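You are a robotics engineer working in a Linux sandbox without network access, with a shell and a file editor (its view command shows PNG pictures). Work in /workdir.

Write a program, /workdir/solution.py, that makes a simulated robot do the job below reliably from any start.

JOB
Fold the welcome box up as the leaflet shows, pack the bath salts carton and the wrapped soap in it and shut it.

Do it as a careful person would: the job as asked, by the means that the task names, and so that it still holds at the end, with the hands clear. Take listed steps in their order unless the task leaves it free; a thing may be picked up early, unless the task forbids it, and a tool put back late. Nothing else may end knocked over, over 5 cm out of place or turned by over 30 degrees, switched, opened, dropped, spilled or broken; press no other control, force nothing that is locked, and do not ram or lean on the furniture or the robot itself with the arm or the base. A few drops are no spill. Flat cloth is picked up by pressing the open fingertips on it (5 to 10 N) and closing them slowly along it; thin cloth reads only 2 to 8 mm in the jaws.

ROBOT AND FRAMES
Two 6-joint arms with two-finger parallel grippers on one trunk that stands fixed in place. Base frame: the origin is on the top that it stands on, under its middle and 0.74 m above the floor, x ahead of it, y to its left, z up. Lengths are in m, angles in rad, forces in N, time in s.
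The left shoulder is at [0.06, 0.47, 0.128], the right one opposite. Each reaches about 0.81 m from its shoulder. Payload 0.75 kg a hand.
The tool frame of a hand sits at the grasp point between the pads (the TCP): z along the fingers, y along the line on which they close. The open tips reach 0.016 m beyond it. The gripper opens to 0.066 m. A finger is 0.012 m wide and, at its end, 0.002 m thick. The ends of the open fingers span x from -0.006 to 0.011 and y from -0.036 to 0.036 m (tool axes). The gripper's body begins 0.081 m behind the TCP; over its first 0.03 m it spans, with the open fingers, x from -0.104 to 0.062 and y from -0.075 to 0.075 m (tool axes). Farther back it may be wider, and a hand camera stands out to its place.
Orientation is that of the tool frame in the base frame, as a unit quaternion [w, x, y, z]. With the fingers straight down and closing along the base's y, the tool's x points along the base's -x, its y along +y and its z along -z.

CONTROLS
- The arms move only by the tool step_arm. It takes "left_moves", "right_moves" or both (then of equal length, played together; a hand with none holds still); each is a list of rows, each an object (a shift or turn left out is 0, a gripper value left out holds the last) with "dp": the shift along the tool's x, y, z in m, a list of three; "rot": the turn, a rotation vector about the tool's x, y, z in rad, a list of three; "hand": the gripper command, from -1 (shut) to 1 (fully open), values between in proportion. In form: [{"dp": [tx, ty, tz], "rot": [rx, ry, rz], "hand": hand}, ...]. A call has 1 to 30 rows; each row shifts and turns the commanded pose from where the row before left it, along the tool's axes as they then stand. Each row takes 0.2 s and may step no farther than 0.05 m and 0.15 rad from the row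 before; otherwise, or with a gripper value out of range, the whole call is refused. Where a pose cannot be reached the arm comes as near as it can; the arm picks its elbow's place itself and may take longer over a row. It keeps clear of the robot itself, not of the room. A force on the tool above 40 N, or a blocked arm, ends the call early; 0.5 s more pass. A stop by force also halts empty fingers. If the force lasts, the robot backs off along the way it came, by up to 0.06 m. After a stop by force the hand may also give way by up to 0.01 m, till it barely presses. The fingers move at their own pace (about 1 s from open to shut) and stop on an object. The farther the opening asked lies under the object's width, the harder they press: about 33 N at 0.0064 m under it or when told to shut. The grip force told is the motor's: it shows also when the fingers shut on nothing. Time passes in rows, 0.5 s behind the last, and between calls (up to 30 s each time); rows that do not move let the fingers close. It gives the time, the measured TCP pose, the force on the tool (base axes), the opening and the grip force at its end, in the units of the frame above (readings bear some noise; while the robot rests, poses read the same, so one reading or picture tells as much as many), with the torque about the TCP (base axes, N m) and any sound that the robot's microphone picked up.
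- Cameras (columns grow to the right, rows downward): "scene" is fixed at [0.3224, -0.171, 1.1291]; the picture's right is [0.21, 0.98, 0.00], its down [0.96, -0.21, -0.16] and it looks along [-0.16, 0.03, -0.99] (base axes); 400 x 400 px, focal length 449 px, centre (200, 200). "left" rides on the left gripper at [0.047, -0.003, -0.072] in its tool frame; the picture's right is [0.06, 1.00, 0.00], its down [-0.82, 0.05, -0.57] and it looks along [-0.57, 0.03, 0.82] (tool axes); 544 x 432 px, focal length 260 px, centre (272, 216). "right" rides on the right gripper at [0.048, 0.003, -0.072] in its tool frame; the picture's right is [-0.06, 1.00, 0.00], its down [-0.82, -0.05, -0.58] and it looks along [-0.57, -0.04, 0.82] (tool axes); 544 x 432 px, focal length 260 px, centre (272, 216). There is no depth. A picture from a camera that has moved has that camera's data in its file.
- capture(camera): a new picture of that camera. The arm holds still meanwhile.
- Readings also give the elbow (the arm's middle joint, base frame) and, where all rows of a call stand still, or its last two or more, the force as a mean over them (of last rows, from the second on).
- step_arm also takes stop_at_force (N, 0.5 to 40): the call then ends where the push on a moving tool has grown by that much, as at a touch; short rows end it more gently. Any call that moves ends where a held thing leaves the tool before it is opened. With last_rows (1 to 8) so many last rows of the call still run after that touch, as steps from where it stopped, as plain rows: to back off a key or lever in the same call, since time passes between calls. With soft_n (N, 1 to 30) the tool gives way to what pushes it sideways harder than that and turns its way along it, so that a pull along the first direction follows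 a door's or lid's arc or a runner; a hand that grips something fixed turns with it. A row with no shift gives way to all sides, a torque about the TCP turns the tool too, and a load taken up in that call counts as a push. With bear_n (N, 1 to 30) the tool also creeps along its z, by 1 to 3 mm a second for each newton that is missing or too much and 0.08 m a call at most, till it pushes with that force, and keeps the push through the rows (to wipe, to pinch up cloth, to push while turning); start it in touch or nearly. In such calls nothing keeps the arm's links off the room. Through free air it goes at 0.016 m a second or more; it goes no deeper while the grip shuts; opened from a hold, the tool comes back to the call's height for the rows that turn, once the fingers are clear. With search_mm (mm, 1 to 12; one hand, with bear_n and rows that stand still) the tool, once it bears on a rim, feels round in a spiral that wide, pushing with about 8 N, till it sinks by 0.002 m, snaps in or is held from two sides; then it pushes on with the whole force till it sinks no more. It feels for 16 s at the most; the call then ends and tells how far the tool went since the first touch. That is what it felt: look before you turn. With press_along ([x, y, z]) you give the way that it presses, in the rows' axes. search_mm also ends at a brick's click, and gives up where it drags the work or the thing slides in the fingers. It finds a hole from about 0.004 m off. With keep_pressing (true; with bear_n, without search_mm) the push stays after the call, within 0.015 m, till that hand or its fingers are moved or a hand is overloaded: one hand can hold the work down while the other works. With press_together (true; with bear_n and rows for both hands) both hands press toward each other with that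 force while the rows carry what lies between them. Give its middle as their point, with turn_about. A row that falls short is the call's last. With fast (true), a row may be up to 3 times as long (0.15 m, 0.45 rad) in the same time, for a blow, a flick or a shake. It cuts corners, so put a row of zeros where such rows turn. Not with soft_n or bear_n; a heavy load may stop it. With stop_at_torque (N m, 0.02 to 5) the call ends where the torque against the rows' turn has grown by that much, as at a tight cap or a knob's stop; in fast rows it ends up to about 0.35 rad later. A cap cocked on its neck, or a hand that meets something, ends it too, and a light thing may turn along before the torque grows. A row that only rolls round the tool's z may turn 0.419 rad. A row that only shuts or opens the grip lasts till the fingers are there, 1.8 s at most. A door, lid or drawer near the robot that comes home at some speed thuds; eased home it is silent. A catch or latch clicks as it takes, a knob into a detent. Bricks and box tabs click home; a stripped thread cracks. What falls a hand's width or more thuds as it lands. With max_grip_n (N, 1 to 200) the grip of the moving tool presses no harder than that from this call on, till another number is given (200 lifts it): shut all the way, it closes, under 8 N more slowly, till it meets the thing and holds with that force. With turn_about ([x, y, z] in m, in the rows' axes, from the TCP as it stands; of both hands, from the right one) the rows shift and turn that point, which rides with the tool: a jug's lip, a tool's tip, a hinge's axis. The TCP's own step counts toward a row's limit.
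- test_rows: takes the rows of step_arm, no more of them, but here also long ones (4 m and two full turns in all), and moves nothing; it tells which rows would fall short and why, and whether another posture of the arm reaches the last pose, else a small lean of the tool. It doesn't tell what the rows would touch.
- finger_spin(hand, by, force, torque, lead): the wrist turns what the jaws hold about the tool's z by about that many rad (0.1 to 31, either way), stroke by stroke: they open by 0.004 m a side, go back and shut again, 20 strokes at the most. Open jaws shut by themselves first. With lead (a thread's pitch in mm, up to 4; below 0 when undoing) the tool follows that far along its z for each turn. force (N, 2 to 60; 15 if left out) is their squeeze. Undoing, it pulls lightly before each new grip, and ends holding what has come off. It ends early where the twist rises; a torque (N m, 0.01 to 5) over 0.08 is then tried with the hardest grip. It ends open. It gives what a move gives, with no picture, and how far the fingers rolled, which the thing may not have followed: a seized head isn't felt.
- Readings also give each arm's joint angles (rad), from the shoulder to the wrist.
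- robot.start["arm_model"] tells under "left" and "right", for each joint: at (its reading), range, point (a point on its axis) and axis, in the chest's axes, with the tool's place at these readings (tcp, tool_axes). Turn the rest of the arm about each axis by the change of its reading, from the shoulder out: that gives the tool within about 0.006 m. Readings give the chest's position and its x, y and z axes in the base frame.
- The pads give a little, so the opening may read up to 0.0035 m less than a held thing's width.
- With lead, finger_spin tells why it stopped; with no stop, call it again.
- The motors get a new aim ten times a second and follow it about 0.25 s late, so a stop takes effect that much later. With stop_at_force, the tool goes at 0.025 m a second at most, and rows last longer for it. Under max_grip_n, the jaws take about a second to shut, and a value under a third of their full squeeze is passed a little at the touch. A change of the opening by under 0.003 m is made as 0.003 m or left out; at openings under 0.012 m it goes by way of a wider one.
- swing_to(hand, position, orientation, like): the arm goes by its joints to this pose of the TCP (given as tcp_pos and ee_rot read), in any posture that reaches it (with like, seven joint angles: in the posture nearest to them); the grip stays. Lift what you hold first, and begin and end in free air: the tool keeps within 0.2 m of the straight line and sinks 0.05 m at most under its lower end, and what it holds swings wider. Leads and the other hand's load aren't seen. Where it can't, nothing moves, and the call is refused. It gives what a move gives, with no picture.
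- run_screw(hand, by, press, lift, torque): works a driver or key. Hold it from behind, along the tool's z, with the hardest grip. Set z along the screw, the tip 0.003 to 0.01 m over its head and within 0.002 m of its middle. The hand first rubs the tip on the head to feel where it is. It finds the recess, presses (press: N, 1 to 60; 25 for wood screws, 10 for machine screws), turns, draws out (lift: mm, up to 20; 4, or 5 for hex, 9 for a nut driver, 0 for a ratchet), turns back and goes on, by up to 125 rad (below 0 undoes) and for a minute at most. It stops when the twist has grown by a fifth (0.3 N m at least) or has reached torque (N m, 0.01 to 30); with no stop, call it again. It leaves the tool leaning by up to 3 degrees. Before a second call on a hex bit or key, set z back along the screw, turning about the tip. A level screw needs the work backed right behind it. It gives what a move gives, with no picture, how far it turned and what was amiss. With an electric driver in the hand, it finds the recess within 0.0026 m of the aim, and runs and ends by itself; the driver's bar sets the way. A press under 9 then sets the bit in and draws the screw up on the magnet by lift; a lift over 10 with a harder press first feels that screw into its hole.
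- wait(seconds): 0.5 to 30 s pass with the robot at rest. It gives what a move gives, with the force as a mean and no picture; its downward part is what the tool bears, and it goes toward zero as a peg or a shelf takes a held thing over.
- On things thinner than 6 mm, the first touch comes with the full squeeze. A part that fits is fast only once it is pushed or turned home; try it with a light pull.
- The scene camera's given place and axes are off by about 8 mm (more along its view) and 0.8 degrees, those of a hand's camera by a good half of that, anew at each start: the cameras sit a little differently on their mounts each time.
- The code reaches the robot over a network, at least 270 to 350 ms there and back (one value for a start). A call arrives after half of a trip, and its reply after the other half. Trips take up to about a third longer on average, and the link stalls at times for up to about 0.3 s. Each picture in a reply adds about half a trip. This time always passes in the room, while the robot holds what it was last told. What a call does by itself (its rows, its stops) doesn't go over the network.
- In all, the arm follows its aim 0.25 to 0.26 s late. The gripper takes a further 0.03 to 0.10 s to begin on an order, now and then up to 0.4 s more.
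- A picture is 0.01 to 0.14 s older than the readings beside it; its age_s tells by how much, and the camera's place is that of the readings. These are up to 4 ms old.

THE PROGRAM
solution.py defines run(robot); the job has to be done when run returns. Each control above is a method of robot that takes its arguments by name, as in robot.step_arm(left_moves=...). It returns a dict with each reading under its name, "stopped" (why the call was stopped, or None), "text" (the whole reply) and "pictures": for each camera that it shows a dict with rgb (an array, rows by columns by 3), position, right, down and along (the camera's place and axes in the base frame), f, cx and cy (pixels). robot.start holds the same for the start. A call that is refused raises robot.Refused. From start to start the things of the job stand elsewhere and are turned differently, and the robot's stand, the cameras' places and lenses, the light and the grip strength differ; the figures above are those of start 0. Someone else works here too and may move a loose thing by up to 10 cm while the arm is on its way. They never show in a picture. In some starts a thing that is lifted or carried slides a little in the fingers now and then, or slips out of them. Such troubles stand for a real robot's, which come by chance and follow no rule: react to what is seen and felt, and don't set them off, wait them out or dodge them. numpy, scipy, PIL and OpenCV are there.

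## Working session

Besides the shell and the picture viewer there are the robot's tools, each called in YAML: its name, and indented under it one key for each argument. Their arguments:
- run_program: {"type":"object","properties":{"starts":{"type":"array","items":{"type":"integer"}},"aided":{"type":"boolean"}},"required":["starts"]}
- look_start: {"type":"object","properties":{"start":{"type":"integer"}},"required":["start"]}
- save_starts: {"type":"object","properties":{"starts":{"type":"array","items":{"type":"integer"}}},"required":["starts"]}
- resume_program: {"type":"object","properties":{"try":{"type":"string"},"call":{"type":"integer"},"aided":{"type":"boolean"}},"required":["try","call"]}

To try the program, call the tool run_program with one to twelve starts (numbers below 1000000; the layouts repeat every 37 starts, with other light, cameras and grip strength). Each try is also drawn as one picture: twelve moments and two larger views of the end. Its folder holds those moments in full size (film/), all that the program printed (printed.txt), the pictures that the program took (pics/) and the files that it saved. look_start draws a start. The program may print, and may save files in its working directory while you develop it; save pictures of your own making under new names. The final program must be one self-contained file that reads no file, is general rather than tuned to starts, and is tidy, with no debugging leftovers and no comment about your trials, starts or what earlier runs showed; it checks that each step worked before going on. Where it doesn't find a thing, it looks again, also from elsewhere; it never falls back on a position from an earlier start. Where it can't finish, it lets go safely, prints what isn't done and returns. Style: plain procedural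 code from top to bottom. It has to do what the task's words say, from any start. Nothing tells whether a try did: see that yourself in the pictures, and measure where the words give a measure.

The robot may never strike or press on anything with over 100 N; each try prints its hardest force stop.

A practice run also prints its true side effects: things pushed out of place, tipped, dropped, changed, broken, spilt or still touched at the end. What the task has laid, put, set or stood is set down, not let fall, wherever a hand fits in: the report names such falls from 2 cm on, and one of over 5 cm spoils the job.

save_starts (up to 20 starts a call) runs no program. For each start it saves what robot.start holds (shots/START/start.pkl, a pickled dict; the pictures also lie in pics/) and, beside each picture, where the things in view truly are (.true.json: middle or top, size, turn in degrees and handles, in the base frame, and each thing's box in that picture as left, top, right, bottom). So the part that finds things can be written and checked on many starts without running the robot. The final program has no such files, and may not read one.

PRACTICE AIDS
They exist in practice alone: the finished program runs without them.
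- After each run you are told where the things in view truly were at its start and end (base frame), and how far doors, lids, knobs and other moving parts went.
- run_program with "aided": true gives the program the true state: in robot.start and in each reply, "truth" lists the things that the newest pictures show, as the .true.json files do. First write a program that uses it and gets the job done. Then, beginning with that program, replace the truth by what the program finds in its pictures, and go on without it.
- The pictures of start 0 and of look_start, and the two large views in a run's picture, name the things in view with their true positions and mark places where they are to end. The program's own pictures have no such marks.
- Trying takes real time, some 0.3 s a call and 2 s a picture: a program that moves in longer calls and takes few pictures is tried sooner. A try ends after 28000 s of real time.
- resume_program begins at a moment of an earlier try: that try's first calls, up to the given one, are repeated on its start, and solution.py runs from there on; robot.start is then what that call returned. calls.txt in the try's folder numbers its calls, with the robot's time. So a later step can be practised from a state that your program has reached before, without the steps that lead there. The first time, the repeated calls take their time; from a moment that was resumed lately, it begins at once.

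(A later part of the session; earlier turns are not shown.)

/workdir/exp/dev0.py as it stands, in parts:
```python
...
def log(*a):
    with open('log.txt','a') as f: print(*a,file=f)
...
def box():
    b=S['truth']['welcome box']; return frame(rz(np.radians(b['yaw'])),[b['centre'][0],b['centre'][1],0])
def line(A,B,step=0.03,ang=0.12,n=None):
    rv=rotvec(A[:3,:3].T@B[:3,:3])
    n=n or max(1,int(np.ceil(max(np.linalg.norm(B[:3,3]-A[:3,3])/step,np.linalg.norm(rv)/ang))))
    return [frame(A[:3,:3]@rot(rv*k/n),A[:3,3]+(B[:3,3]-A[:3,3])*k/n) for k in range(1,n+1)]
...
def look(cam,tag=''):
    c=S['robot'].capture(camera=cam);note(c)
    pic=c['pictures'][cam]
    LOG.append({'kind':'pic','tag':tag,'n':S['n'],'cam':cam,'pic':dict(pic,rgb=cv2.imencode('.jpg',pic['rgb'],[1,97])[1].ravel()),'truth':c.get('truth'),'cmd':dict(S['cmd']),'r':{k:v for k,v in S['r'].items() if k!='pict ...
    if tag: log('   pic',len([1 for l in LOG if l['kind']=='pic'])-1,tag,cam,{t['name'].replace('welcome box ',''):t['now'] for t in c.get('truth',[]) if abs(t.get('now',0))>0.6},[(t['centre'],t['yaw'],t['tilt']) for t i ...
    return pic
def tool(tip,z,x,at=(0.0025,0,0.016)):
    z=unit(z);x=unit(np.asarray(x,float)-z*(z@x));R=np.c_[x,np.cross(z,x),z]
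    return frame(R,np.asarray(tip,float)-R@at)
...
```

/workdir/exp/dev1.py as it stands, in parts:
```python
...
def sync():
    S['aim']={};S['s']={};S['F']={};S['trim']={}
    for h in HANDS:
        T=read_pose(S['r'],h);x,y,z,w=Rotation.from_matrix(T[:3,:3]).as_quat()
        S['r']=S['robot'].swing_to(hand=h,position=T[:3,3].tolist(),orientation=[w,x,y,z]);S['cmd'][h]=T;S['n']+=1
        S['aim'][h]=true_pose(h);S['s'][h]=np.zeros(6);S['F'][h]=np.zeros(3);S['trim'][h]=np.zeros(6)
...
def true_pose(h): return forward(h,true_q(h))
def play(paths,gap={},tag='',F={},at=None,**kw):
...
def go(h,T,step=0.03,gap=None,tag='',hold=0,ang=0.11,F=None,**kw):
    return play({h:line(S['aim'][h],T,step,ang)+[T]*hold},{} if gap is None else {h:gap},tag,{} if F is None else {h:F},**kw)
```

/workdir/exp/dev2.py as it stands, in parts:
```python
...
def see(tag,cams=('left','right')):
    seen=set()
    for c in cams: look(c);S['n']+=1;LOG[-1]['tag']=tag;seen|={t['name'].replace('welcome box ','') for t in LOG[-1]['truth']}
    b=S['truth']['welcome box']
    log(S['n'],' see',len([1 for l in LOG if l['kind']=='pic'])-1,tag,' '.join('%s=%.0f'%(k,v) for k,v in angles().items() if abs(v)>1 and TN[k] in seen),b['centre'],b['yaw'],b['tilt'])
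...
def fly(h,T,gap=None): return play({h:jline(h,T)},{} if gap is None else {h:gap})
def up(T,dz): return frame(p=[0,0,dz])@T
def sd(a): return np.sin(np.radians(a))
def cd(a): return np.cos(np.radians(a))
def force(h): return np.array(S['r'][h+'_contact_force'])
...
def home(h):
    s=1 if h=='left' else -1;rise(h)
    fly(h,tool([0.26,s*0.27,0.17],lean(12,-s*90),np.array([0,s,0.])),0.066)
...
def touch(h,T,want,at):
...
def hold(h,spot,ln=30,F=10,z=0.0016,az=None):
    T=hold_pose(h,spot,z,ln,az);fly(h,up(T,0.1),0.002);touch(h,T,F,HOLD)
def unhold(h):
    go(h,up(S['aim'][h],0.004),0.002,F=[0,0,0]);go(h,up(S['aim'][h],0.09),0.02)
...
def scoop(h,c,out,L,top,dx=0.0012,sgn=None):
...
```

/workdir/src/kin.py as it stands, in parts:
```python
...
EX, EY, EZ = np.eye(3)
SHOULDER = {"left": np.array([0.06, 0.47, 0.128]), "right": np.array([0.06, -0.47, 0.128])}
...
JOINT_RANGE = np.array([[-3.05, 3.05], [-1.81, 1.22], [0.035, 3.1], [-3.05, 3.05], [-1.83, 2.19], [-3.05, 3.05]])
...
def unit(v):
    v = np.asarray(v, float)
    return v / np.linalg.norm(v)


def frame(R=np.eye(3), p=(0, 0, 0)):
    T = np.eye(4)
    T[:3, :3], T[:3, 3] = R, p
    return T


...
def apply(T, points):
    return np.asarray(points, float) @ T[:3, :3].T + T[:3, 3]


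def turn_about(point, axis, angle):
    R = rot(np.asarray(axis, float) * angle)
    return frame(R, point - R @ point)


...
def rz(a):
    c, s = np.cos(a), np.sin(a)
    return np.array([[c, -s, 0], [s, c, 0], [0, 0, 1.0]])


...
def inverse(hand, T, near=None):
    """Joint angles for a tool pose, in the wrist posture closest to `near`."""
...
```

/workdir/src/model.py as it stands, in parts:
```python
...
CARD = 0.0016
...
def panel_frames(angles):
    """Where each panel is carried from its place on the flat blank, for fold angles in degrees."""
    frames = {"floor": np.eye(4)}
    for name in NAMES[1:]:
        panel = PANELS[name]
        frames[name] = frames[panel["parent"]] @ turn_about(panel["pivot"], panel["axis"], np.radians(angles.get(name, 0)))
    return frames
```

```bash
cd /workdir && cat exp/dev0.py exp/dev1.py exp/dev2.py exp/e13.py mk0.sh lg.sh show.py
```

```text
import pickle,time
np.set_printoptions(precision=4,suppress=True,linewidth=200)
LOG=[];S={}
class Abort(Exception): pass
def log(*a):
    with open('log.txt','a') as f: print(*a,file=f)
def begin(robot):
    S['robot']=robot; r=robot.start
    if 'left_tcp_pos' not in r: r=robot.wait(seconds=0.5)
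    S['r']=r; S['cmd']={h:read_pose(r,h) for h in HANDS}; S['truth']={}; S['n']=0
    S['gap']={h:r[h+'_finger_gap'] for h in HANDS}
    open('log.txt','w').close()
    note(robot.start)
def note(r):
    for t in r.get('truth',[]) or []: S['truth'][t['name'].replace('welcome box ','')]=t
def box():
    b=S['truth']['welcome box']; return frame(rz(np.radians(b['yaw'])),[b['centre'][0],b['centre'][1],0])
def line(A,B,step=0.03,ang=0.12,n=None):
    rv=rotvec(A[:3,:3].T@B[:3,:3])
    n=n or max(1,int(np.ceil(max(np.linalg.norm(B[:3,3]-A[:3,3])/step,np.linalg.norm(rv)/ang))))
    return [frame(A[:3,:3]@rot(rv*k/n),A[:3,3]+(B[:3,3]-A[:3,3])*k/n) for k in range(1,n+1)]
def play(paths,gap={},tag='',**kw):
    for h in gap: paths.setdefault(h,[S['cmd'][h]]); S['gap'][h]=gap[h]
    n=max(len(p) for p in paths.values())
    for a in range(0,n,30):
        args={}
        for h,p in paths.items():
            rows=[]
            for k in range(a,min(n,a+30)):
                T=p[min(k,len(p)-1)];D=inv(S['cmd'][h])@T;D=frame(rot(rotvec(D[:3,:3]).round(3)),D[:3,3].round(4));S["cmd"][h]=S["cmd"][h]@D
                rows.append({'dp':D[:3,3].tolist(),'rot':rotvec(D[:3,:3]).tolist()})
            if h in gap and a==0: rows[0]['hand']=float(np.clip(2*gap[h]/FULL_GAP-1,-1,1))
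            args[h+'_moves']=rows
        r=S['r']=S['robot'].step_arm(**args,**kw);S['n']+=1
        LOG.append({'kind':'move','tag':tag,'n':S['n'],'cmd':dict(S['cmd']),'gap':dict(S['gap']),'r':{k:v for k,v in r.items() if k!='pictures'},'hands':list(paths)})
        for h in paths:
            T=read_pose(r,h)
            if tag: log(S['n'],tag,h[0],'p',(T[:3,3]*1000).round(1),'err',((T[:3,3]-S['cmd'][h][:3,3])*1000).round(1),'%.1fdeg'%np.degrees(np.linalg.norm(rotvec(T[:3,:3]@S['cmd'][h][:3,:3].T))),'F',r[h+'_contact_force'],'gap',r[h+'_finger_gap'],r[h+'_grasp_force'])
        extra=[l for l in r['text'].split('\n') if not l.startswith(('left_','right_','chest','time','left joints','right joints','stops so far'))]
        if extra: log(S['n'],'  !',extra)
        if 'out of reach' in r['text'] or r['stopped']: raise Abort()
        if r['stopped']:
            for h in paths: S['cmd'][h]=read_pose(r,h)
            break
    return r
def go(h,T,step=0.03,gap=None,tag='',hold=0,ang=0.12,**kw):
    return play({h:line(S['cmd'][h],T,step,ang)+[T]*hold},{} if gap is None else {h:gap},tag,**kw)
def look(cam,tag=''):
    c=S['robot'].capture(camera=cam);note(c)
    pic=c['pictures'][cam]
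    LOG.append({'kind':'pic','tag':tag,'n':S['n'],'cam':cam,'pic':dict(pic,rgb=cv2.imencode('.jpg',pic['rgb'],[1,97])[1].ravel()),'truth':c.get('truth'),'cmd':dict(S['cmd']),'r':{k:v for k,v in S['r'].items() if k!='pictures'}})
    if tag: log('   pic',len([1 for l in LOG if l['kind']=='pic'])-1,tag,cam,{t['name'].replace('welcome box ',''):t['now'] for t in c.get('truth',[]) if abs(t.get('now',0))>0.6},[(t['centre'],t['yaw'],t['tilt']) for t in c.get('truth',[]) if t['name']=='welcome box'])
    return pic
def tool(tip,z,x,at=(0.0025,0,0.016)):
    z=unit(z);x=unit(np.asarray(x,float)-z*(z@x));R=np.c_[x,np.cross(z,x),z]
    return frame(R,np.asarray(tip,float)-R@at)
def run(robot):
    begin(robot)
    try: main(robot)
    except Abort: log('ABORT');see('abort',['left','right','scene'])
    finally: pickle.dump(LOG,open('log.pkl','wb'))
def lean(deg,az): # fingers point down, tips lean toward azimuth az
    a=np.radians(deg);b=np.radians(az);return np.array([np.sin(a)*np.cos(b),np.sin(a)*np.sin(b),-np.cos(a)])
STIFF=np.array([55,210,190,50,70,9.])
CAL={'left':dict(off=np.radians([-1.76,0.29,0.21,4.13,-0.9,1.13])),'right':dict(off=np.radians([-0.33,-0.05,0.13,0.56,0.01,0.89]))}
SAG=np.radians([0,0.12,0.1,0.3,0.2,0]);DEAD=np.radians([0.12,0.13,0.13,0.2,0.2,0.16])
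raw_play=play
def sync():
    S['aim']={};S['s']={};S['F']={};S['trim']={}
    for h in HANDS:
        T=read_pose(S['r'],h);x,y,z,w=Rotation.from_matrix(T[:3,:3]).as_quat()
        S['r']=S['robot'].swing_to(hand=h,position=T[:3,3].tolist(),orientation=[w,x,y,z]);S['cmd'][h]=T;S['n']+=1
        S['aim'][h]=true_pose(h);S['s'][h]=np.zeros(6);S['F'][h]=np.zeros(3);S['trim'][h]=np.zeros(6)
def true_q(h): return inverse(h,read_pose(S['r'],h),read_joints(S['r'],h))+CAL[h]['off']
def true_pose(h): return forward(h,true_q(h))
def play(paths,gap={},tag='',F={},at=None,**kw):
    for h in list(gap)+list(F): paths.setdefault(h,[S['aim'][h]])
    cmds={}
    for h,path in paths.items():
        prev=inverse(h,S['aim'][h],true_q(h));out=[];F0=S['F'][h];F1=np.array(F.get(h,F0),float)
        for k,T in enumerate(path):
            q=inverse(h,T,prev);S['s'][h]=np.clip(S['s'][h]+(q-prev)/0.002,-1,1);prev=q
            ax,pl,g=arm_statics(h,q);f=F0+(F1-F0)*(k+1)/len(path)
            tau=np.cross(ax,apply(T,at if at is not None else [0.0025,0,0.016])-pl)@f
            qc=q-CAL[h]['off']-SAG*g+(DEAD+0.0013*abs(g))*S['s'][h]+tau/STIFF+S['trim'][h]
            if (qc<JOINT_RANGE[:,0]).any() or (qc>JOINT_RANGE[:,1]).any() or q[2]<0.25: log('RANGE',h,tag,qc.round(2));raise Abort()
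            out.append(forward(h,qc))
        S['aim'][h]=path[-1];S['F'][h]=F1;cmds[h]=out
    r=raw_play(cmds,gap,'',**kw)
    LOG[-1].update(aim=dict(S['aim']),s=dict(S['s']),F=dict(S['F']),tag=tag,trim=dict(S['trim']))
    for h in paths:
        T=true_pose(h);a=at if at is not None else [0.0025,0,0.016];Bi=inv(box())
        if tag: log(S['n'],tag,h[0],'tip',(apply(Bi@T,a)*1000).round(1),'err',(Bi[:3,:3]@(apply(T,a)-apply(S['aim'][h],a))*1000).round(1),'%.1fdeg'%np.degrees(np.linalg.norm(rotvec(T[:3,:3]@S['aim'][h][:3,:3].T))),'F',(Bi[:3,:3]@r[h+'_contact_force']).round(0),'gap',round(r[h+'_finger_gap']*1000,1),r[h+'_grasp_force'])
    return r
def go(h,T,step=0.03,gap=None,tag='',hold=0,ang=0.11,F=None,**kw):
    return play({h:line(S['aim'][h],T,step,ang)+[T]*hold},{} if gap is None else {h:gap},tag,{} if F is None else {h:F},**kw)
TN={'front':'front wall','back':'back wall','lid':'lid','tuck':'tuck flap'}
for s_,n_ in (('+','right'),('-','left')):
    TN.update({'front ear'+s_:n_+' front ear','back ear'+s_:n_+' back ear','wing'+s_:n_+' lid wing','outer'+s_:n_+' outer wall','rim'+s_:n_+' wall top','inner'+s_:n_+' inner wall'})
def angles(): return {k:S['truth'][v]['now'] for k,v in TN.items() if v in S['truth']}
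def see(tag,cams=('left','right')):
    seen=set()
    for c in cams: look(c);S['n']+=1;LOG[-1]['tag']=tag;seen|={t['name'].replace('welcome box ','') for t in LOG[-1]['truth']}
    b=S['truth']['welcome box']
    log(S['n'],' see',len([1 for l in LOG if l['kind']=='pic'])-1,tag,' '.join('%s=%.0f'%(k,v) for k,v in angles().items() if abs(v)>1 and TN[k] in seen),b['centre'],b['yaw'],b['tilt'])
def side(h): return np.sign(apply(inv(box()),SHOULDER[h])[0])
def jline(h,T):
    a=inverse(h,S['aim'][h],true_q(h));b=inverse(h,T)
    n=int(max(abs(b-a).max()/0.07,np.linalg.norm(T[:3,3]-S['aim'][h][:3,3])/0.03,np.linalg.norm(rotvec(T[:3,:3].T@S['aim'][h][:3,:3]))/0.1))+1
    return [forward(h,a+(b-a)*k/n) for k in range(1,n+1)]
def fly(h,T,gap=None): return play({h:jline(h,T)},{} if gap is None else {h:gap})
def up(T,dz): return frame(p=[0,0,dz])@T
def sd(a): return np.sin(np.radians(a))
def cd(a): return np.cos(np.radians(a))
def force(h): return np.array(S['r'][h+'_contact_force'])
def rise(h,z=0.13):
    if S['aim'][h][2,3]<z-0.005: go(h,up(S['aim'][h],z-S['aim'][h][2,3]))
def home(h):
    s=1 if h=='left' else -1;rise(h)
    fly(h,tool([0.26,s*0.27,0.17],lean(12,-s*90),np.array([0,s,0.])),0.066)
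HOLD=(0.0085,0,0.016)
def hold_pose(h,spot,z,ln,az=None):
    p=apply(box(),[spot[0],spot[1],z]);d=unit((SHOULDER[h]-p)*[1,1,0]) if az is None else box()[:3,:3]@unit(az)
    return tool(p,-EZ*cd(ln)-d*sd(ln),d,at=HOLD)
def touch(h,T,want,at):
    go(h,up(T,0.008),0.015,at=at);go(h,up(T,0.003),0.002,at=at);F0=force(h)
    for k in range(10):
        go(h,up(S['aim'][h],-0.001),at=at)
        if force(h)[2]-F0[2]>2.5: break
    for k in range(4):
        miss=want-(force(h)[2]-F0[2])
        if miss<1.5: break
        go(h,S['aim'][h],F=S['F'][h]-EZ*miss*0.7,at=at)
    return F0
def hold(h,spot,ln=30,F=10,z=0.0016,az=None):
    T=hold_pose(h,spot,z,ln,az);fly(h,up(T,0.1),0.002);touch(h,T,F,HOLD)
def unhold(h):
    go(h,up(S['aim'][h],0.004),0.002,F=[0,0,0]);go(h,up(S['aim'][h],0.09),0.02)
def drag(Bt,spots):
    B=box();G={}
    for h in HANDS: hold(h,spots[h],20,9);G[h]=inv(B)@S['aim'][h]
    play({h:[T@G[h] for T in line(B,Bt,0.008,0.05)] for h in HANDS},tag='drag')
    play({h:line(S['aim'][h],up(S['aim'][h],0.006),0.002) for h in HANDS},F={h:[0,0,0] for h in HANDS})
    play({h:line(S['aim'][h],up(S['aim'][h],0.1)) for h in HANDS});see('dragged')
def pad_pose(c,out,r,t,ln,sgn,gap,dx=0,dz=0,face=0):
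    """outer finger's pad tip at radius r, angle t about crease point c"""
    return box()@tool(c+out*(r*cd(t)+dx)+EZ*(r*sd(t)+dz),-EZ*cd(ln)-out*sd(ln),sgn*np.cross(EZ,out),at=(0.0025,sgn*gap/2,0.016))
def flip(h,c,out): return np.sign(np.cross(EZ,out)@(apply(inv(box()),SHOULDER[h])-c))
def scoop(h,c,out,L,top,dx=0.0012,sgn=None):
    c=np.array(c,float);sgn=sgn or flip(h,c,out);B=box();w=B[:3,:3]@out;at=(0.0025,sgn*0.0147,0.016)
    P=lambda t,dx=0,dz=0:pad_pose(c,out,L,t,30-max(t-30,0)*0.4,sgn,0.0294,dx,dz+0.001)
    def rep():
        p=apply(inv(B)@true_pose(h),at)-c-0.001*EZ;f=force(h);return ' (%.1f %.0fd F%.0f %.0f)'%((np.hypot(p@out,p[2])-L)*1000,np.degrees(np.arctan2(p[2],p@out)),f@w,f[2])
    fly(h,P(0,dx,0.06),0.03);touch(h,P(0,dx),10,at);txt=rep()
    go(h,S['aim'][h],F=S['F'][h]-w*np.clip(8-force(h)@w,0,8),at=at);t0=0;txt+=rep()
    for t,F in ((4,7),(15,5),(30,4.5),(45,4),(top,4)):
        play({h:[P(a) for a in np.linspace(t0,t,int((t-t0)/1.5)+3)[1:]]},F={h:-(w*cd(t)+EZ*sd(t)*0.5)*F},at=at);t0=t;txt+=rep()
    log(S['n'],'scoop',txt);see('top',[h])
    go(h,P(top,0.012,0.012),0.004,F=[0,0,0]);go(h,P(top,0.012,0.04));see('scooped',[h])
def main(robot):
    sync()
    home('left');home('right')
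    drag(frame(rz(np.radians(33)),[0.275,0.0,0]),{'left':[0.13,0],'right':[-0.11,-0.085]});home('right');home('left')
    hold('left',[-0.03,0.045],30,15)
    h='right';c=np.array([-0.03,-0.056,0]);L=0.0568
    for k in range(4):
        scoop(h,c,-EY,L,55)
        if angles()['front']>15: break
    sgn=flip(h,c,-EY)
    def C(t,dx=0,dz=0):
        ln=np.clip(30-(t-30)*0.3,0,30);d=0.014
        if t+ln<=90: return pad_pose(c,-EY,L,t,ln,sgn,0.0654,dx+0.001,dz)@frame(p=[0,0,d])
        return pad_pose(c,-EY,L-d,t,ln,sgn,0.0654,dx+0.001,dz)
    unhold('left');hold('left',[0.11,0],30,10)
    go(h,C(25,0.006,0.03),0.01,gap=0.066,hold=2);go(h,C(25,0.004),0.005);t0=25
    for t in (60,110):
        play({h:[C(a) for a in np.arange(t0+5,t+1,5)]},tag='carry');t0=t;see('c%d'%t,[h])
    play({h:[C(a) for a in (100,90,80,75)]});go(h,C(75,0,0.06));see('rel');unhold('left');home('right');home('left');see('end')
    hold('right',[-0.03,0.125],25,15)
    for k in range(4):
        scoop('left',[-0.03,0.2226,0],EY,0.0514,55)
        if angles()['tuck']>15: break
    unhold('right');home('right');see('end')
#!/bin/bash
cat src/kin.py exp/dev0.py "$@" > solution.py
#!/bin/bash
d=$(ls -d runs/* | tail -1); echo $d; cut -c1-230 $d/log.txt | head -${1:-70}; tail -5 $d/printed.txt
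import sys,pickle,glob,numpy as np,cv2
# show.py RUN cols scale idx...
d=sorted(glob.glob('runs/*'))[-1] if sys.argv[1]=='l' else glob.glob('runs/%03d_*'%int(sys.argv[1]))[0]
L=[l for l in pickle.load(open(d+'/log.pkl','rb')) if l['kind']=='pic']
cols=int(sys.argv[2]);sc=float(sys.argv[3]);idx=[]
for a in sys.argv[4:]:
    if ':' in a: idx+=list(range(len(L)))[slice(*[int(x) if x else None for x in a.split(':')])]
    else: idx.append(int(a))
idx=idx or range(len(L));ims=[]
for i in idx:
    l=L[i];im=l['pic']['rgb']
    if im.ndim==1: im=cv2.imdecode(im,1)
    if l['cam']!='scene': im=im[::-1,::-1]
    c=np.zeros((432,544,3),np.uint8);c[:im.shape[0],:im.shape[1]]=(255*(im/255.)**0.75).astype(np.uint8)
    c=cv2.resize(c,None,fx=sc,fy=sc,interpolation=cv2.INTER_AREA if sc<1 else cv2.INTER_CUBIC)
    cv2.putText(c,f"{i} {l['cam'][0]} {l['tag']}",(3,14),0,0.5,(255,255,0),1);ims.append(c)
while len(ims)%cols: ims.append(ims[0]*0)
cv2.imwrite('v/a.png',np.vstack([np.hstack(ims[r:r+cols]) for r in range(0,len(ims),cols)])[...,::-1])
```

```bash
cd /workdir && ./lg.sh 80; python3 show.py l 4 0.6 2:14; ls runs/023_start12
```

```text
runs/023_start12
19 drag l tip [  10.7 -166.2    2.8] err [ 1.4  2.1 -0.8] 0.3deg F [5. 4. 6.] gap 1.8 0.8
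19 drag r tip [-167.9    1.     4.1] err [-0.9 -2.6  1.4] 0.3deg F [-3.  0.  3.] gap 3.0 0.5
23  see 1 dragged  [0.288, -0.017, 0.001] 46.0 0
48 scoop  (0.9 -0d F1 10) (0.4 -0d F9 14) (-1.0 4d F10 -3) (-0.6 13d F5 -3) (-0.5 27d F5 -2) (-8.8 53d F0 -2) (-7.2 63d F-1 -1)
49  see 2 top front=7 [0.288, -0.017, 0.001] 46.0 0
52  see 3 scooped front=7 [0.288, -0.017, 0.001] 46.0 0
66 scoop  (2.2 -0d F1 12) (1.8 -0d F10 17) (-18.7 5d F4 -2) (-18.0 20d F1 -4) (-13.8 35d F-0 -5) (-8.3 48d F2 -4) (-6.5 57d F1 -3)
67  see 4 top front=52 back=4 [0.287, -0.018, 0.005] 46.0 4
70  see 5 scooped front=24 [0.287, -0.017, 0.001] 46.0 0
84 carry r tip [-30.7 -49.3  47.5] err [-0.7  0.6 -0.3] 0.2deg F [ 0. -0. -2.] gap 65.8 0.1
85  see 6 c60 front=20 [0.287, -0.016, 0.001] 46.0 0
86 carry r tip [-24.2 -26.6  48.2] err [  5.8 -16.8   4.6] 4.6deg F [-8. -6.  4.] gap 65.8 0.1
87  see 7 c110 front=20 [0.287, -0.016, 0.001] 46.0 0
91  see 9 rel front=20 [0.287, -0.016, 0.001] 46.0 0
98  see 11 end front=20 [0.286, -0.016, 0.001] 46.0 0
117 scoop  (1.2 2d F4 14) (0.9 2d F9 18) (-8.8 9d F0 -1) (-6.5 18d F-0 -2) (-3.9 33d F-0 -3) (-2.4 48d F1 -1) (-1.7 57d F2 -1)
118  see 12 top front=20 [0.286, -0.015, 0.001] 46.0 0
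121  see 13 scooped front=20 [0.286, -0.015, 0.001] 46.0 0
133 scoop  (0.8 2d F3 16) (0.5 2d F9 15) (-8.6 8d F0 -2) (-5.8 18d F-1 -3) (-3.8 33d F0 -2) (-1.6 49d F2 -1) (-2.2 56d F2 -1)
134  see 14 top front=20 [0.287, -0.015, 0.001] 46.0 0
137  see 15 scooped front=20 [0.287, -0.015, 0.001] 46.0 0
148 scoop  (2.6 2d F1 11) (2.2 2d F10 12) (-8.6 8d F-0 -2) (-5.8 18d F-0 -3) (-3.2 33d F0 -2) (-1.4 48d F2 -0) (-1.7 56d F2 -1)
149  see 16 top front=20 [0.287, -0.016, 0.001] 46.0 0
152  see 17 scooped front=20 [0.287, -0.016, 0.001] 46.0 0
163 scoop  (2.0 2d F1 13) (1.6 2d F8 11) (-9.1 8d F1 -1) (-6.7 18d F-0 -3) (-3.6 33d F-0 -2) (-1.5 49d F2 -1) (-2.6 56d F2 -0)
164  see 18 top front=20 [0.287, -0.016, 0.001] 46.0 0
167  see 19 scooped front=20 [0.287, -0.016, 0.001] 46.0 0
173  see 21 end front=20 [0.286, -0.017, 0.001] 46.0 0
calls.txt
film
film.png
log.pkl
log.txt
pics
printed.txt
solution.py
```

View /workdir/v/a.png

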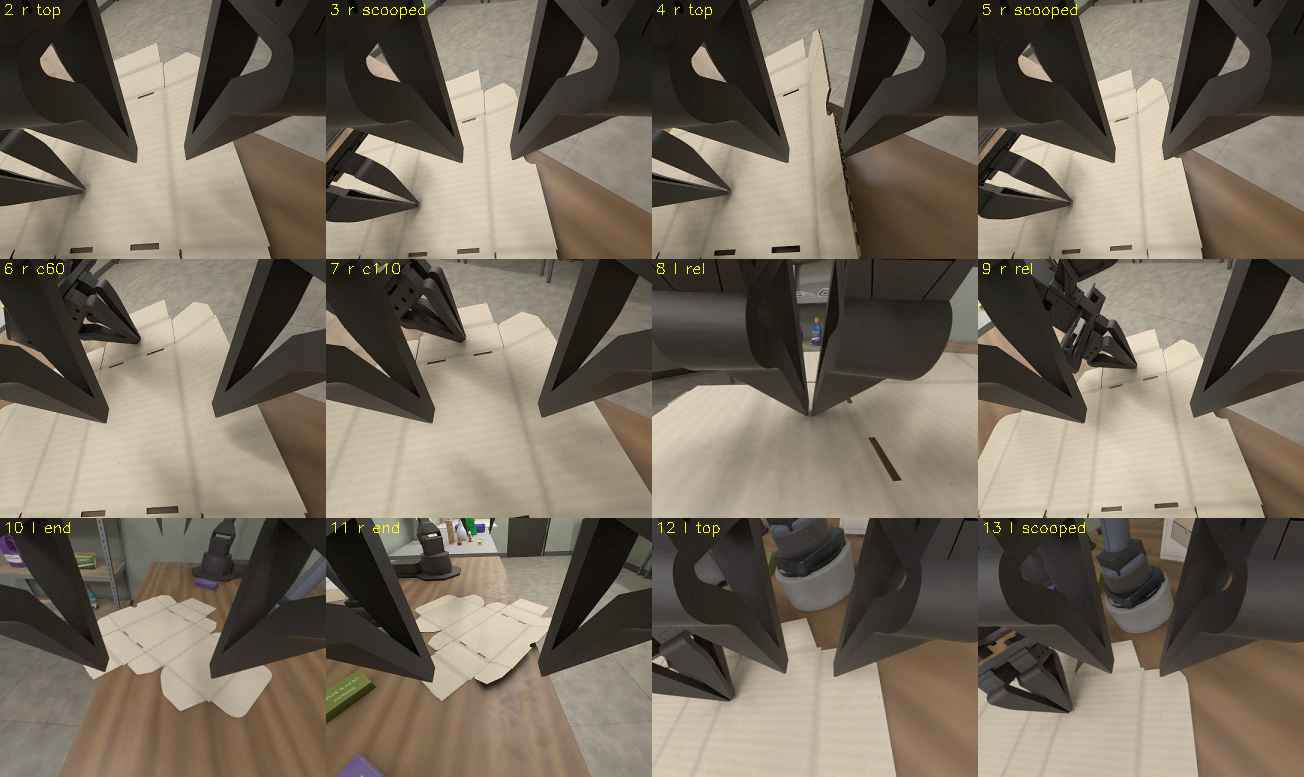

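View /workdir/start0/pics/000_scene.png

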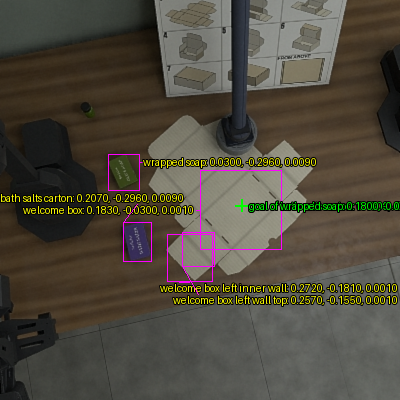

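```bash
cd /workdir && cat > mos.py <<'E'
import sys,pickle,numpy as np,cv2
ims=[]
for s in sys.argv[1:]:
    st=pickle.load(open(f'shots/{s}/start.pkl','rb'));p=st['pictures']['scene']
    X,Y=np.meshgrid(np.arange(0.7,-0.2,-0.0025),np.arange(0.56,-0.56,-0.0025),indexing='ij')
    d=np.stack([X,Y,0*X],-1)-p['position'];z=d@p['along']
    u=(d@p['right'])/z*p['f']+p['cx']-.5;v=(d@p['down'])/z*p['f']+p['cy']-.5
    im=cv2.remap(p['rgb'],u.astype('f4'),v.astype('f4'),cv2.INTER_LINEAR);im=(255*(im/255.)**0.7).astype('u1')
    for x in np.arange(-0.1,0.7,0.1):
        for y in np.arange(-0.5,0.55,0.1): cv2.circle(im,(int(round((0.56-y)/0.0025)),int(round((0.7-x)/0.0025))),1,(255,0,0) if abs(x)+abs(y)>0.01 else (0,255,0),-1)
    cv2.putText(im,s,(3,16),0,0.6,(255,255,0),1);ims.append(im)
cv2.imwrite('v/a.png',np.vstack([np.hstack(ims[i:i+3]) for i in range(0,len(ims),3)])[...,::-1])
E
python3 mos.py 1 2 3 30 5 6 9 12 17; python3 - <<'E'
import json,glob
for s in range(37):
    d={}
    for f in glob.glob(f'/workdir/shots/{s}/pics/*.true.json'):
        j=json.load(open(f)); j=j if isinstance(j,list) else j.get('things',j)
        for t in j: d[t['name']]=t
    l=[v for k,v in d.items() if 'leaf' in k]
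    b=d['welcome box']
    print(s,b['centre'][:2],int(b['yaw']),'|',[(v.get('centre'),v.get('size'),v.get('yaw'),v.get('tilt')) for v in l] if s in(1,2,3,30,5,6,9,12) else '',end='\n' if s in(1,2,3,30,5,6,9,12) else ' ')
E
```

```text
0 [0.183, -0.03] 121 |  1 [0.113, -0.15] -110 | [([0.524, -0.191, 0.133], [0.42, 0.193, 0.265], -85.0, 0)]
2 [0.056, -0.204] -58 | [([0.495, -0.205, 0.133], [0.42, 0.193, 0.265], -102.0, 0)]
3 [0.038, -0.194] -115 | [([0.499, -0.213, 0.133], [0.42, 0.193, 0.265], -85.0, 0)]
4 [0.295, 0.079] 103 |  5 [0.076, -0.2] -105 | [([0.529, -0.168, 0.133], [0.42, 0.193, 0.265], -90.0, 0)]
6 [0.126, -0.129] -76 | [([0.501, -0.212, 0.133], [0.42, 0.193, 0.265], -94.0, 0)]
7 [0.226, 0.061] 110 |  8 [0.133, -0.23] -61 |  9 [0.236, 0.016] 90 | []
10 [0.158, -0.121] -127 |  11 [0.079, -0.207] -118 |  12 [0.215, 0.034] 98 | []
13 [0.163, 0.022] 56 |  14 [0.102, -0.184] -65 |  15 [0.226, 0.029] 79 |  16 [0.174, 0.097] 111 |  17 [0.21, 0.074] 77 |  18 [0.071, -0.152] -96 |  19 [0.198, 0.174] 119 |  20 [0.102, -0.21] -125 |  21 [0.067, -0.164] -119 |  22 [0.115, -0.241] -124 |  23 [0.258, 0.021] 119 |  24 [0.15, -0.158] -89 |  25 [0.061, -0.196] -59 |  26 [0.122, -0.146] -85 |  27 [0.11, -0.206] -58 |  28 [0.055, -0.215] -95 |  29 [0.082, -0.168] -108 |  30 [0.027, -0.164] -124 | [([0.428, -0.211, 0.133], [0.42, 0.193, 0.265], -85.0, 0)]
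31 [0.062, -0.208] -89 |  32 [0.034, -0.189] -111 |  33 [0.028, -0.167] -113 |  34 [0.155, 0.092] 76 |  35 [0.093, -0.154] -87 |  36 [0.095, -0.209] -73 |  
```

View /workdir/v/a.png

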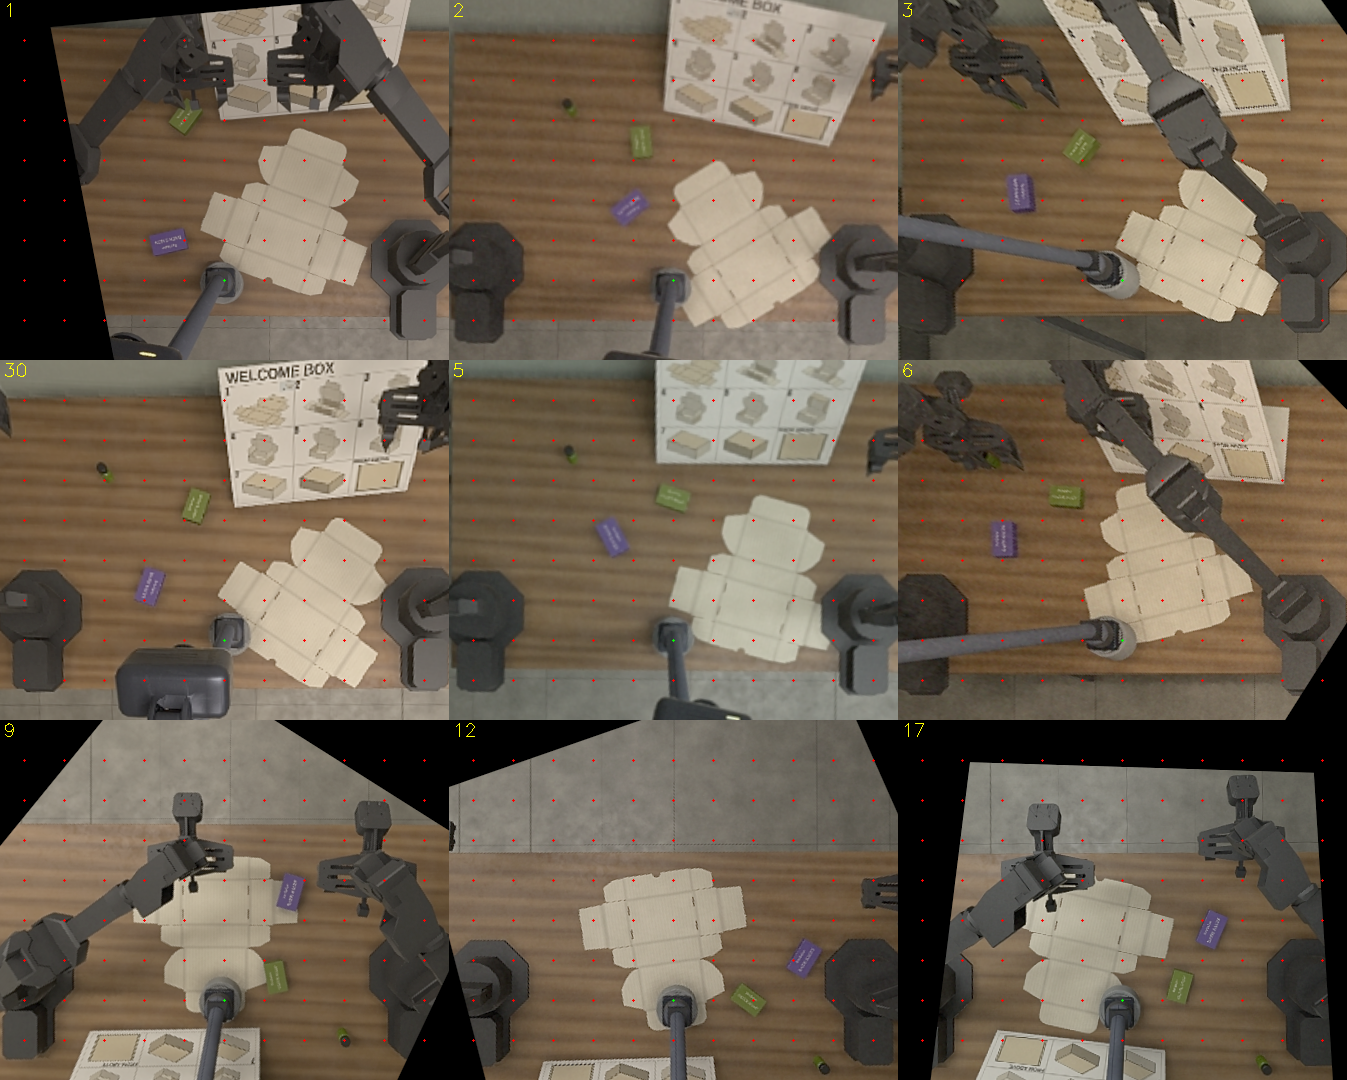

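```bash
cd /workdir
cat > reach1.py <<'E'
exec(open('src/kin.py').read());exec(open('src/model.py').read())
np.set_printoptions(precision=2,suppress=True,linewidth=200)
def grasp(x,y,d,flip):
    z=np.array([np.cos(np.radians(d)),np.sin(np.radians(d)),0]);Y=flip*EZ;R=np.c_[np.cross(Y,z),Y,z]
    return frame(R,np.array([x,y,CARD/2])-R@[0.0025,0,0.016])
def check(h,path):
    best=[]
    for fl in (0,1):
        q=inverse(h,path[0])
        if fl: q=inverse(h,path[0],q+[0,0,0,np.pi,0,0])
        Q=[q]
        for T in path[1:]: Q.append(inverse(h,T,Q[-1]))
        Q=np.unwrap(Q,axis=0)
        m=min((Q-JOINT_RANGE[:,0]).min(),(JOINT_RANGE[:,1]-Q).min(),Q[:,2].min()-0.45)
        best.append((m,abs(Q[:,4]).min(),Q))
    return best
for h,s,ex,ys,yaws in (('left',1,0.44,(0.03,0.15),(56,90,121)),('right',1,-0.09,(-0.2,),(-58,-90,-127))):
  for y in ys:
    for yaw in yaws:
        R=rz(np.radians(yaw));p=R@[s*0.045,-0.1128,0];B=frame(R,[ex+np.sign(ex)*0.05-p[0],y,0]);out=[]
        for al in (-20,0,20,40,60,75):
            for flip in (1,-1):
                G=grasp(s*0.045,-0.085,90+s*al,flip)
                b=check(h,[B@panel_frames({'front':a})['front']@G for a in range(20,116,5)])[0]
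                if b[0]>0: out.append('%d/%d(%.1f %.1f)'%(al,flip,b[0],b[1]))
        print(h,y,yaw,' '.join(out))
E
python3 reach1.py
```

```text
left 0.03 56 
left 0.03 90 60/1(0.1 0.7) 60/-1(0.1 0.7) 75/1(0.2 1.1)
left 0.03 121 20/-1(0.1 0.7) 40/-1(0.3 0.1) 75/1(0.2 0.9)
left 0.15 56 
left 0.15 90 40/1(0.1 0.5) 40/-1(0.0 0.5) 60/1(0.2 0.9) 60/-1(0.0 0.9) 75/1(0.3 1.2)
left 0.15 121 20/-1(0.2 0.5) 60/1(0.3 0.7) 75/1(0.5 1.1)
right -0.2 -58 -20/-1(0.3 1.2) 0/-1(0.1 0.9)
right -0.2 -90 -20/-1(0.2 1.2) 0/-1(0.4 0.8) 20/-1(0.3 0.4) 40/1(0.1 0.3) 60/1(0.0 1.0)
right -0.2 -127 0/1(0.0 0.5) 0/-1(0.0 0.5) 20/1(0.1 0.3) 20/-1(0.1 0.3) 40/1(0.3 0.8) 40/-1(0.1 0.8) 60/1(0.3 1.1) 75/1(0.2 1.4)
```

```bash
cd /workdir && cat > exp/dev3.py <<'E'
def grasp(x,y,d,flip):
    z=np.array([cd(d),sd(d),0]);Y=flip*EZ;R=np.c_[np.cross(Y,z),Y,z]
    return frame(R,np.array([x,y,CARD/2])-R@[0.0025,0,0.016])
def margin(h,path):
    Q=[inverse(h,path[0])]
    for T in path[1:]: Q.append(inverse(h,T,Q[-1]))
    Q=np.unwrap(Q,axis=0)
    return min((Q-JOINT_RANGE[:,0]).min(),(JOINT_RANGE[:,1]-Q).min(),Q[:,2].min()-0.45,abs(Q[:,4]).min()-0.2)
def dense(h,keys,step=0.02,ang=0.09):
    out=[];A=S['aim'][h]
    for T in keys: out+=line(A,T,step,ang);A=T
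    return out
def thru(h,keys,step=0.02,ang=0.09,gap=None,tag='',**kw): return play({h:dense(h,keys,step,ang)},{} if gap is None else {h:gap},tag,**kw)
def grip(h,gap,tag=''): return play({},{h:gap},tag)
def back(T,d): return T@frame(p=[0,0,-d])
def PF(panel,**a): return panel_frames(a)[panel]
def slide(h,spot,d):
    hold(h,spot,15,8);thru(h,[frame(p=d)@S['aim'][h]],0.008,tag='slid');unhold(h)
E
cat > exp/e15.py <<'E'
def main(robot):
    sync()
    home('left');home('right');h='left';s=1
    p=apply(box(),[s*0.045,-0.1128,0]);slide(h,[0.04,0.04],[0.37+0.05-p[0],0.05,0]);see('slid',[h])
    B=box();best=[]
    for al in (20,30,40,50,60):
        for f in (1,-1):
            G=grasp(s*0.045,-0.085,90+s*al,f);best.append((round(margin(h,[B@PF('front',front=a)@G for a in range(20,116,5)]),2),al,f,G))
    log([b[:3] for b in best]);G=max(best,key=lambda b:b[0]-b[1]*0.005)[3]
    P=lambda a:B@PF('front',front=a)@G
    fly(h,up(back(P(20),0.05),0.13),0.066);thru(h,[back(P(20),0.05)],tag='pre');see('pre',[h]);thru(h,[P(20)],0.01,tag='in');see('in',[h,'right'])
    a0=20
    for a,rel in ((45,25),(70,45),(95,68),(113,88),(125,98),(60,85),(113,88)):
        grip(h,0,'shut');thru(h,[P(t) for t in np.linspace(a0,a,12)],tag='bend%d'%a);see('b%d'%a,[h]);thru(h,[P(t) for t in np.linspace(a,rel,6)]);grip(h,0.04);see('rel',[h]);a0=rel
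    for k in range(3): S['robot'].wait(seconds=20);see('wait',[h])
    thru(h,[back(P(88),0.08)]);see('end')
E
./mk0.sh src/model.py exp/dev1.py exp/dev2.py exp/dev3.py exp/e15.py
```

```text
(no output)
```

run_program:
  starts: [12]
  aided: true

```text
start 12: the program ran to its end; ended at 44 s after 25 calls; force stops 1, the hardest at 49 N; side effects: none; picture: runs/024_start12/film.png
truly, at the start (base frame, m): welcome box middle [0.215, 0.034, 0.001], turned 98.0 degrees; bath salts carton middle [0.115, -0.314, 0.009], turned -32.0 degrees; welcome box inside top [0.212, 0.034, 0.002], turned 98.0 degrees; wrapped soap middle [0.015, -0.176, 0.009], turned -127.0 degrees; welcome box left inner wall middle [0.24, -0.14, 0.001], turned to 0.0 degrees (shut 90.0, open 0.0); welcome box left wall top middle [0.236, -0.11, 0.001], turned to 0.0 degrees (shut 90.0, open 0.0); welcome box left outer wall middle [0.231, -0.079, 0.001], turned to -0.0 degrees (shut 90.0, open 0.0); welcome box right inner wall middle [0.191, 0.208, 0.001], turned to 0.0 degrees (shut 90.0, open 0.0); welcome box left front ear middle [0.313, -0.061, 0.001], turned to -0.0 degrees (shut 90.0, open 0.0); welcome box right front ear middle [0.283, 0.153, 0.001], turned to -0.0 degrees (shut 90.0, open 0.0); welcome box left back ear middle [0.148, -0.084, 0.001], turned to 0.0 degrees (shut 90.0, open 0.0); welcome box right wall top middle [0.195, 0.178, 0.001], turned to 0.0 degrees (shut 90.0, open 0.0)
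truly, at the end (base frame, m): welcome box middle [0.251, 0.048, 0.001], turned 96.0 degrees; bath salts carton middle [0.115, -0.314, 0.009], turned -32.0 degrees; welcome box inside top [0.247, 0.048, 0.002], turned 96.0 degrees; wrapped soap middle [0.015, -0.176, 0.009], turned -127.0 degrees; welcome box right front ear middle [0.321, 0.165, 0.001], turned to 0.0 degrees (shut 90.0, open 0.0); welcome box front wall middle [0.335, 0.058, 0.001], turned to 0.1 degrees (shut 90.0, open 0.0); welcome box right outer wall middle [0.238, 0.162, 0.001], turned to 0.0 degrees (shut 90.0, open 0.0); welcome box right wall top middle [0.235, 0.192, 0.001], turned to 0.0 degrees (shut 90.0, open 0.0); welcome box right inner wall middle [0.231, 0.223, 0.001], turned to 0.0 degrees (shut 90.0, open 0.0); welcome box left front ear middle [0.346, -0.05, 0.001], turned to 0.0 degrees (shut 90.0, open 0.0); welcome box left inner wall middle [0.271, -0.126, 0.001], turned to 0.0 degrees (shut 90.0, open 0.0); welcome box left outer wall middle [0.264, -0.066, 0.001], turned to 0.0 degrees (shut 90.0, open 0.0); welcome box right back ear middle [0.156, 0.146, 0.001], turned to 0.0 degrees (shut 90.0, open 0.0); welcome box back wall middle [0.167, 0.039, 0.001], turned to -0.0 degrees (shut 90.0, open 0.0); welcome box left wall top middle [0.268, -0.096, 0.001], turned to 0.0 degrees (shut 90.0, open 0.0); welcome box left back ear middle [0.181, -0.069, 0.001], turned to 0.2 degrees (shut 90.0, open 0.0)
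truly, parts that move: welcome box left inner wall turns from 90 (shut) to 0 (open) degrees: 0 at the start, 0 to 0 on the way, 0 at the end; welcome box left wall top turns from 90 (shut) to 0 (open) degrees: 0 at the start, 0 to 0 on the way, 0 at the end; welcome box left outer wall turns from 90 (shut) to 0 (open) degrees: -0 at the start, -0 to 0.1 on the way, 0 at the end; welcome box right inner wall turns from 90 (shut) to 0 (open) degrees: 0 at the start, 0 to 0 on the way, 0 at the end; welcome box left front ear turns from 90 (shut) to 0 (open) degrees: -0 at the start, -0 to -0 on the way, 0 at the end; welcome box right front ear turns from 90 (shut) to 0 (open) degrees: -0 at the start, -0 to -0 on the way, 0 at the end; welcome box left back ear turns from 90 (shut) to 0 (open) degrees: 0 at the start, 0 to 0.2 on the way, 0.2 at the end; welcome box right wall top turns from 90 (shut) to 0 (open) degrees: 0 at the start, 0 to 0 on the way, 0 at the end
```

```bash
cd /workdir && ./lg.sh 80; python3 show.py l 4 0.6 0 1 2 3 4 5 10 -1
```

```text
runs/024_start12
12 slid l tip [ 67.  -59.2   3.2] err [-2.9  7.1  0. ] 0.8deg F [2. 4. 7.] gap 1.6 0.0
15  see 0 slid  [0.251, 0.048, 0.001] 96.0 0
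[(np.float64(-0.27), 20, 1), (np.float64(0.25), 20, -1), (np.float64(-0.59), 30, 1), (np.float64(-0.01), 30, -1), (np.float64(-0.2), 40, 1), (np.float64(-0.86), 40, -1), (np.float64(0.21), 50, 1), (np.float64(-0.43), 50, -1), (np.
17 pre l tip [  62.  -127.9   26.2] err [-0.1 -0.5 -0.6] 0.3deg F [2. 4. 2.] gap 66.0 0.1
18  see 1 pre  [0.251, 0.048, 0.001] 96.0 0
19 in l tip [  62.4 -124.6   22.3] err [ 17.4 -41.4  11.6] 6.1deg F [  2. -21.   4.] gap 66.0 0.1
21  see 3 in  [0.251, 0.048, 0.001] 96.0 0
22   ! ['stopped in row 1 (left hand): the force on the tool passed its limit at 49 N (the readings are from after the stop); the commanded pose is now the measured one']
ABORT
25  see 6 abort  [0.251, 0.048, 0.001] 96.0 0Traceback (most recent call last):
  File "/workdir/show.py", line 11, in <module>
    l=L[i];im=l['pic']['rgb']
      ~^^^
IndexError: list index out of range
```

View /workdir/v/a.png

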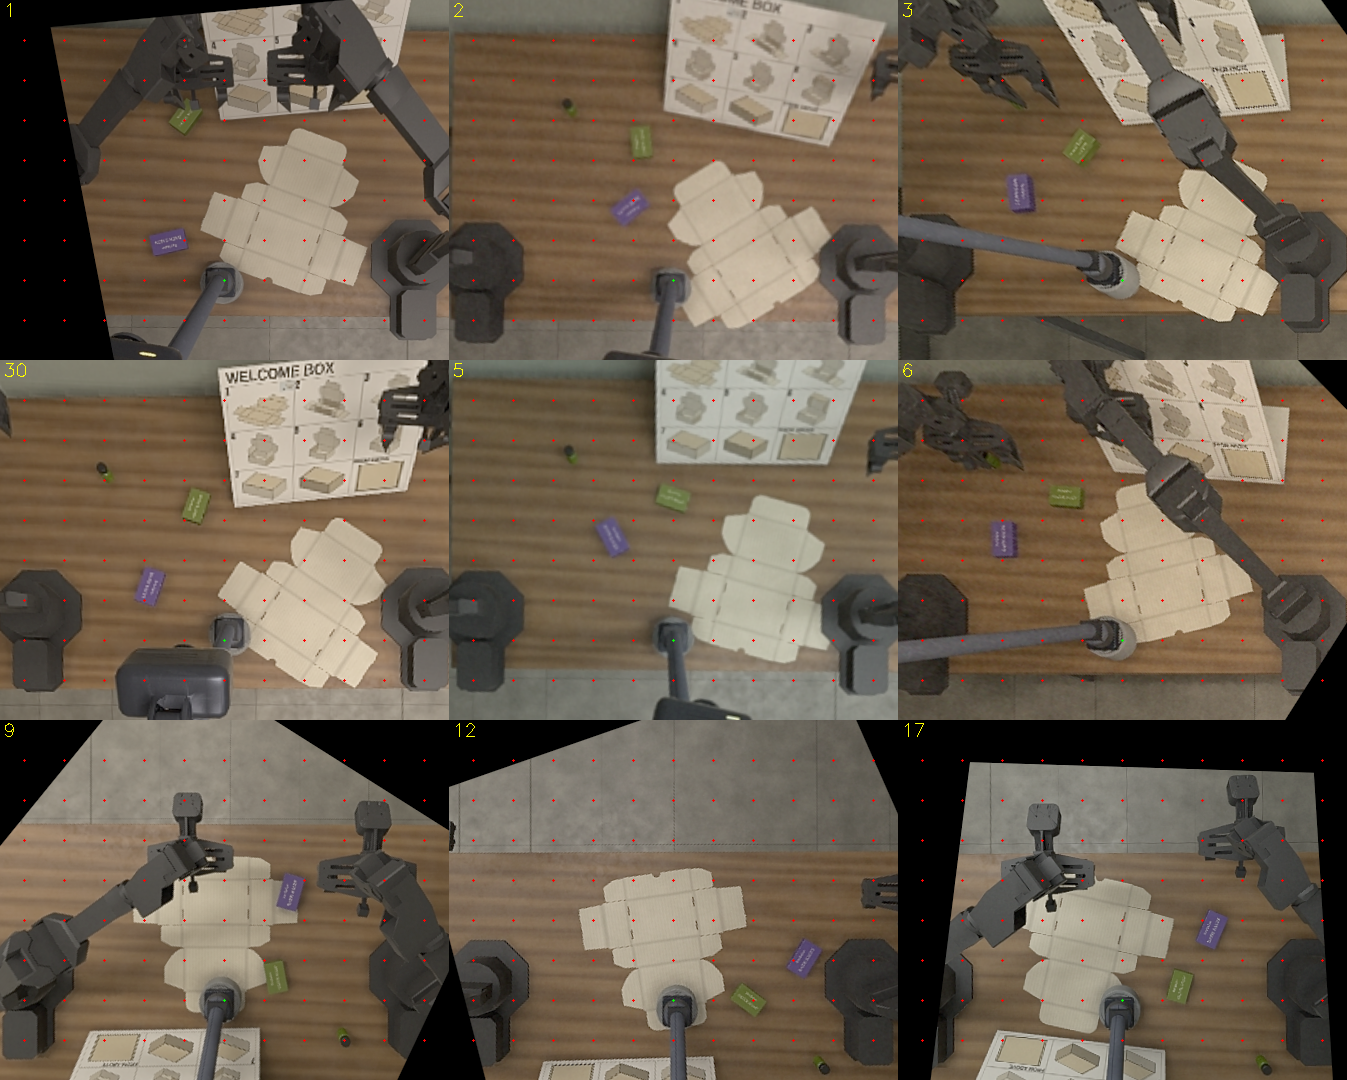

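```bash
cd /workdir && sed -i 's/^idx=idx or range(len(L));ims=\[\]/idx=[i for i in idx if i<len(L)] or range(len(L));ims=[]/' show.py && cat > exp/e16.py <<'E'
def main(robot):
    sync()
    home('left');home('right');h='left';k=0
    for lx,ly,gap,F,step in ((0,0,0.002,8,0.008),(15,0,0.002,8,0.025),(15,0,0.002,4,0.008),(-10,0,0.002,8,0.008),(35,0,0.002,8,0.008),(0,0,0.03,8,0.008),(0,15,0.03,8,0.008),(0,35,0.05,8,0.008),(15,15,0.03,8,0.008)):
        txt=''
        for d in (np.array([0.04,0.02,0]),-np.array([0.04,0.02,0])):
            B=box();p=apply(B,[0.04,0.04,0.0016]);u=unit((SHOULDER[h]-p)*[1,1,0]);at=(0.0025+0.006*np.sign(lx),gap/2*np.sign(ly),0.016)
            T=tool(p,-EZ*cd(lx)-u*sd(lx),u,at=at);T=turn_about(p,T[:3,0],np.radians(ly))@T
            thru(h,[up(T,0.03)],gap=gap);touch(h,T,F,at);p0=apply(true_pose(h),at)
            thru(h,[frame(p=d)@S['aim'][h]],step);p1=apply(true_pose(h),at);f=force(h)
            go(h,up(S['aim'][h],0.004),0.002,F=[0,0,0]);go(h,up(S['aim'][h],0.03),0.02);look(h)
            txt+='  tip %s box %s F %s'%(((p1-p0)*1000).round(),((box()-B)[:2,3]*1000).round(),f.round())
        log(lx,ly,gap,F,step,txt)
E
./mk0.sh src/model.py exp/dev1.py exp/dev2.py exp/dev3.py exp/e16.py
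```

```text
(no output)
```

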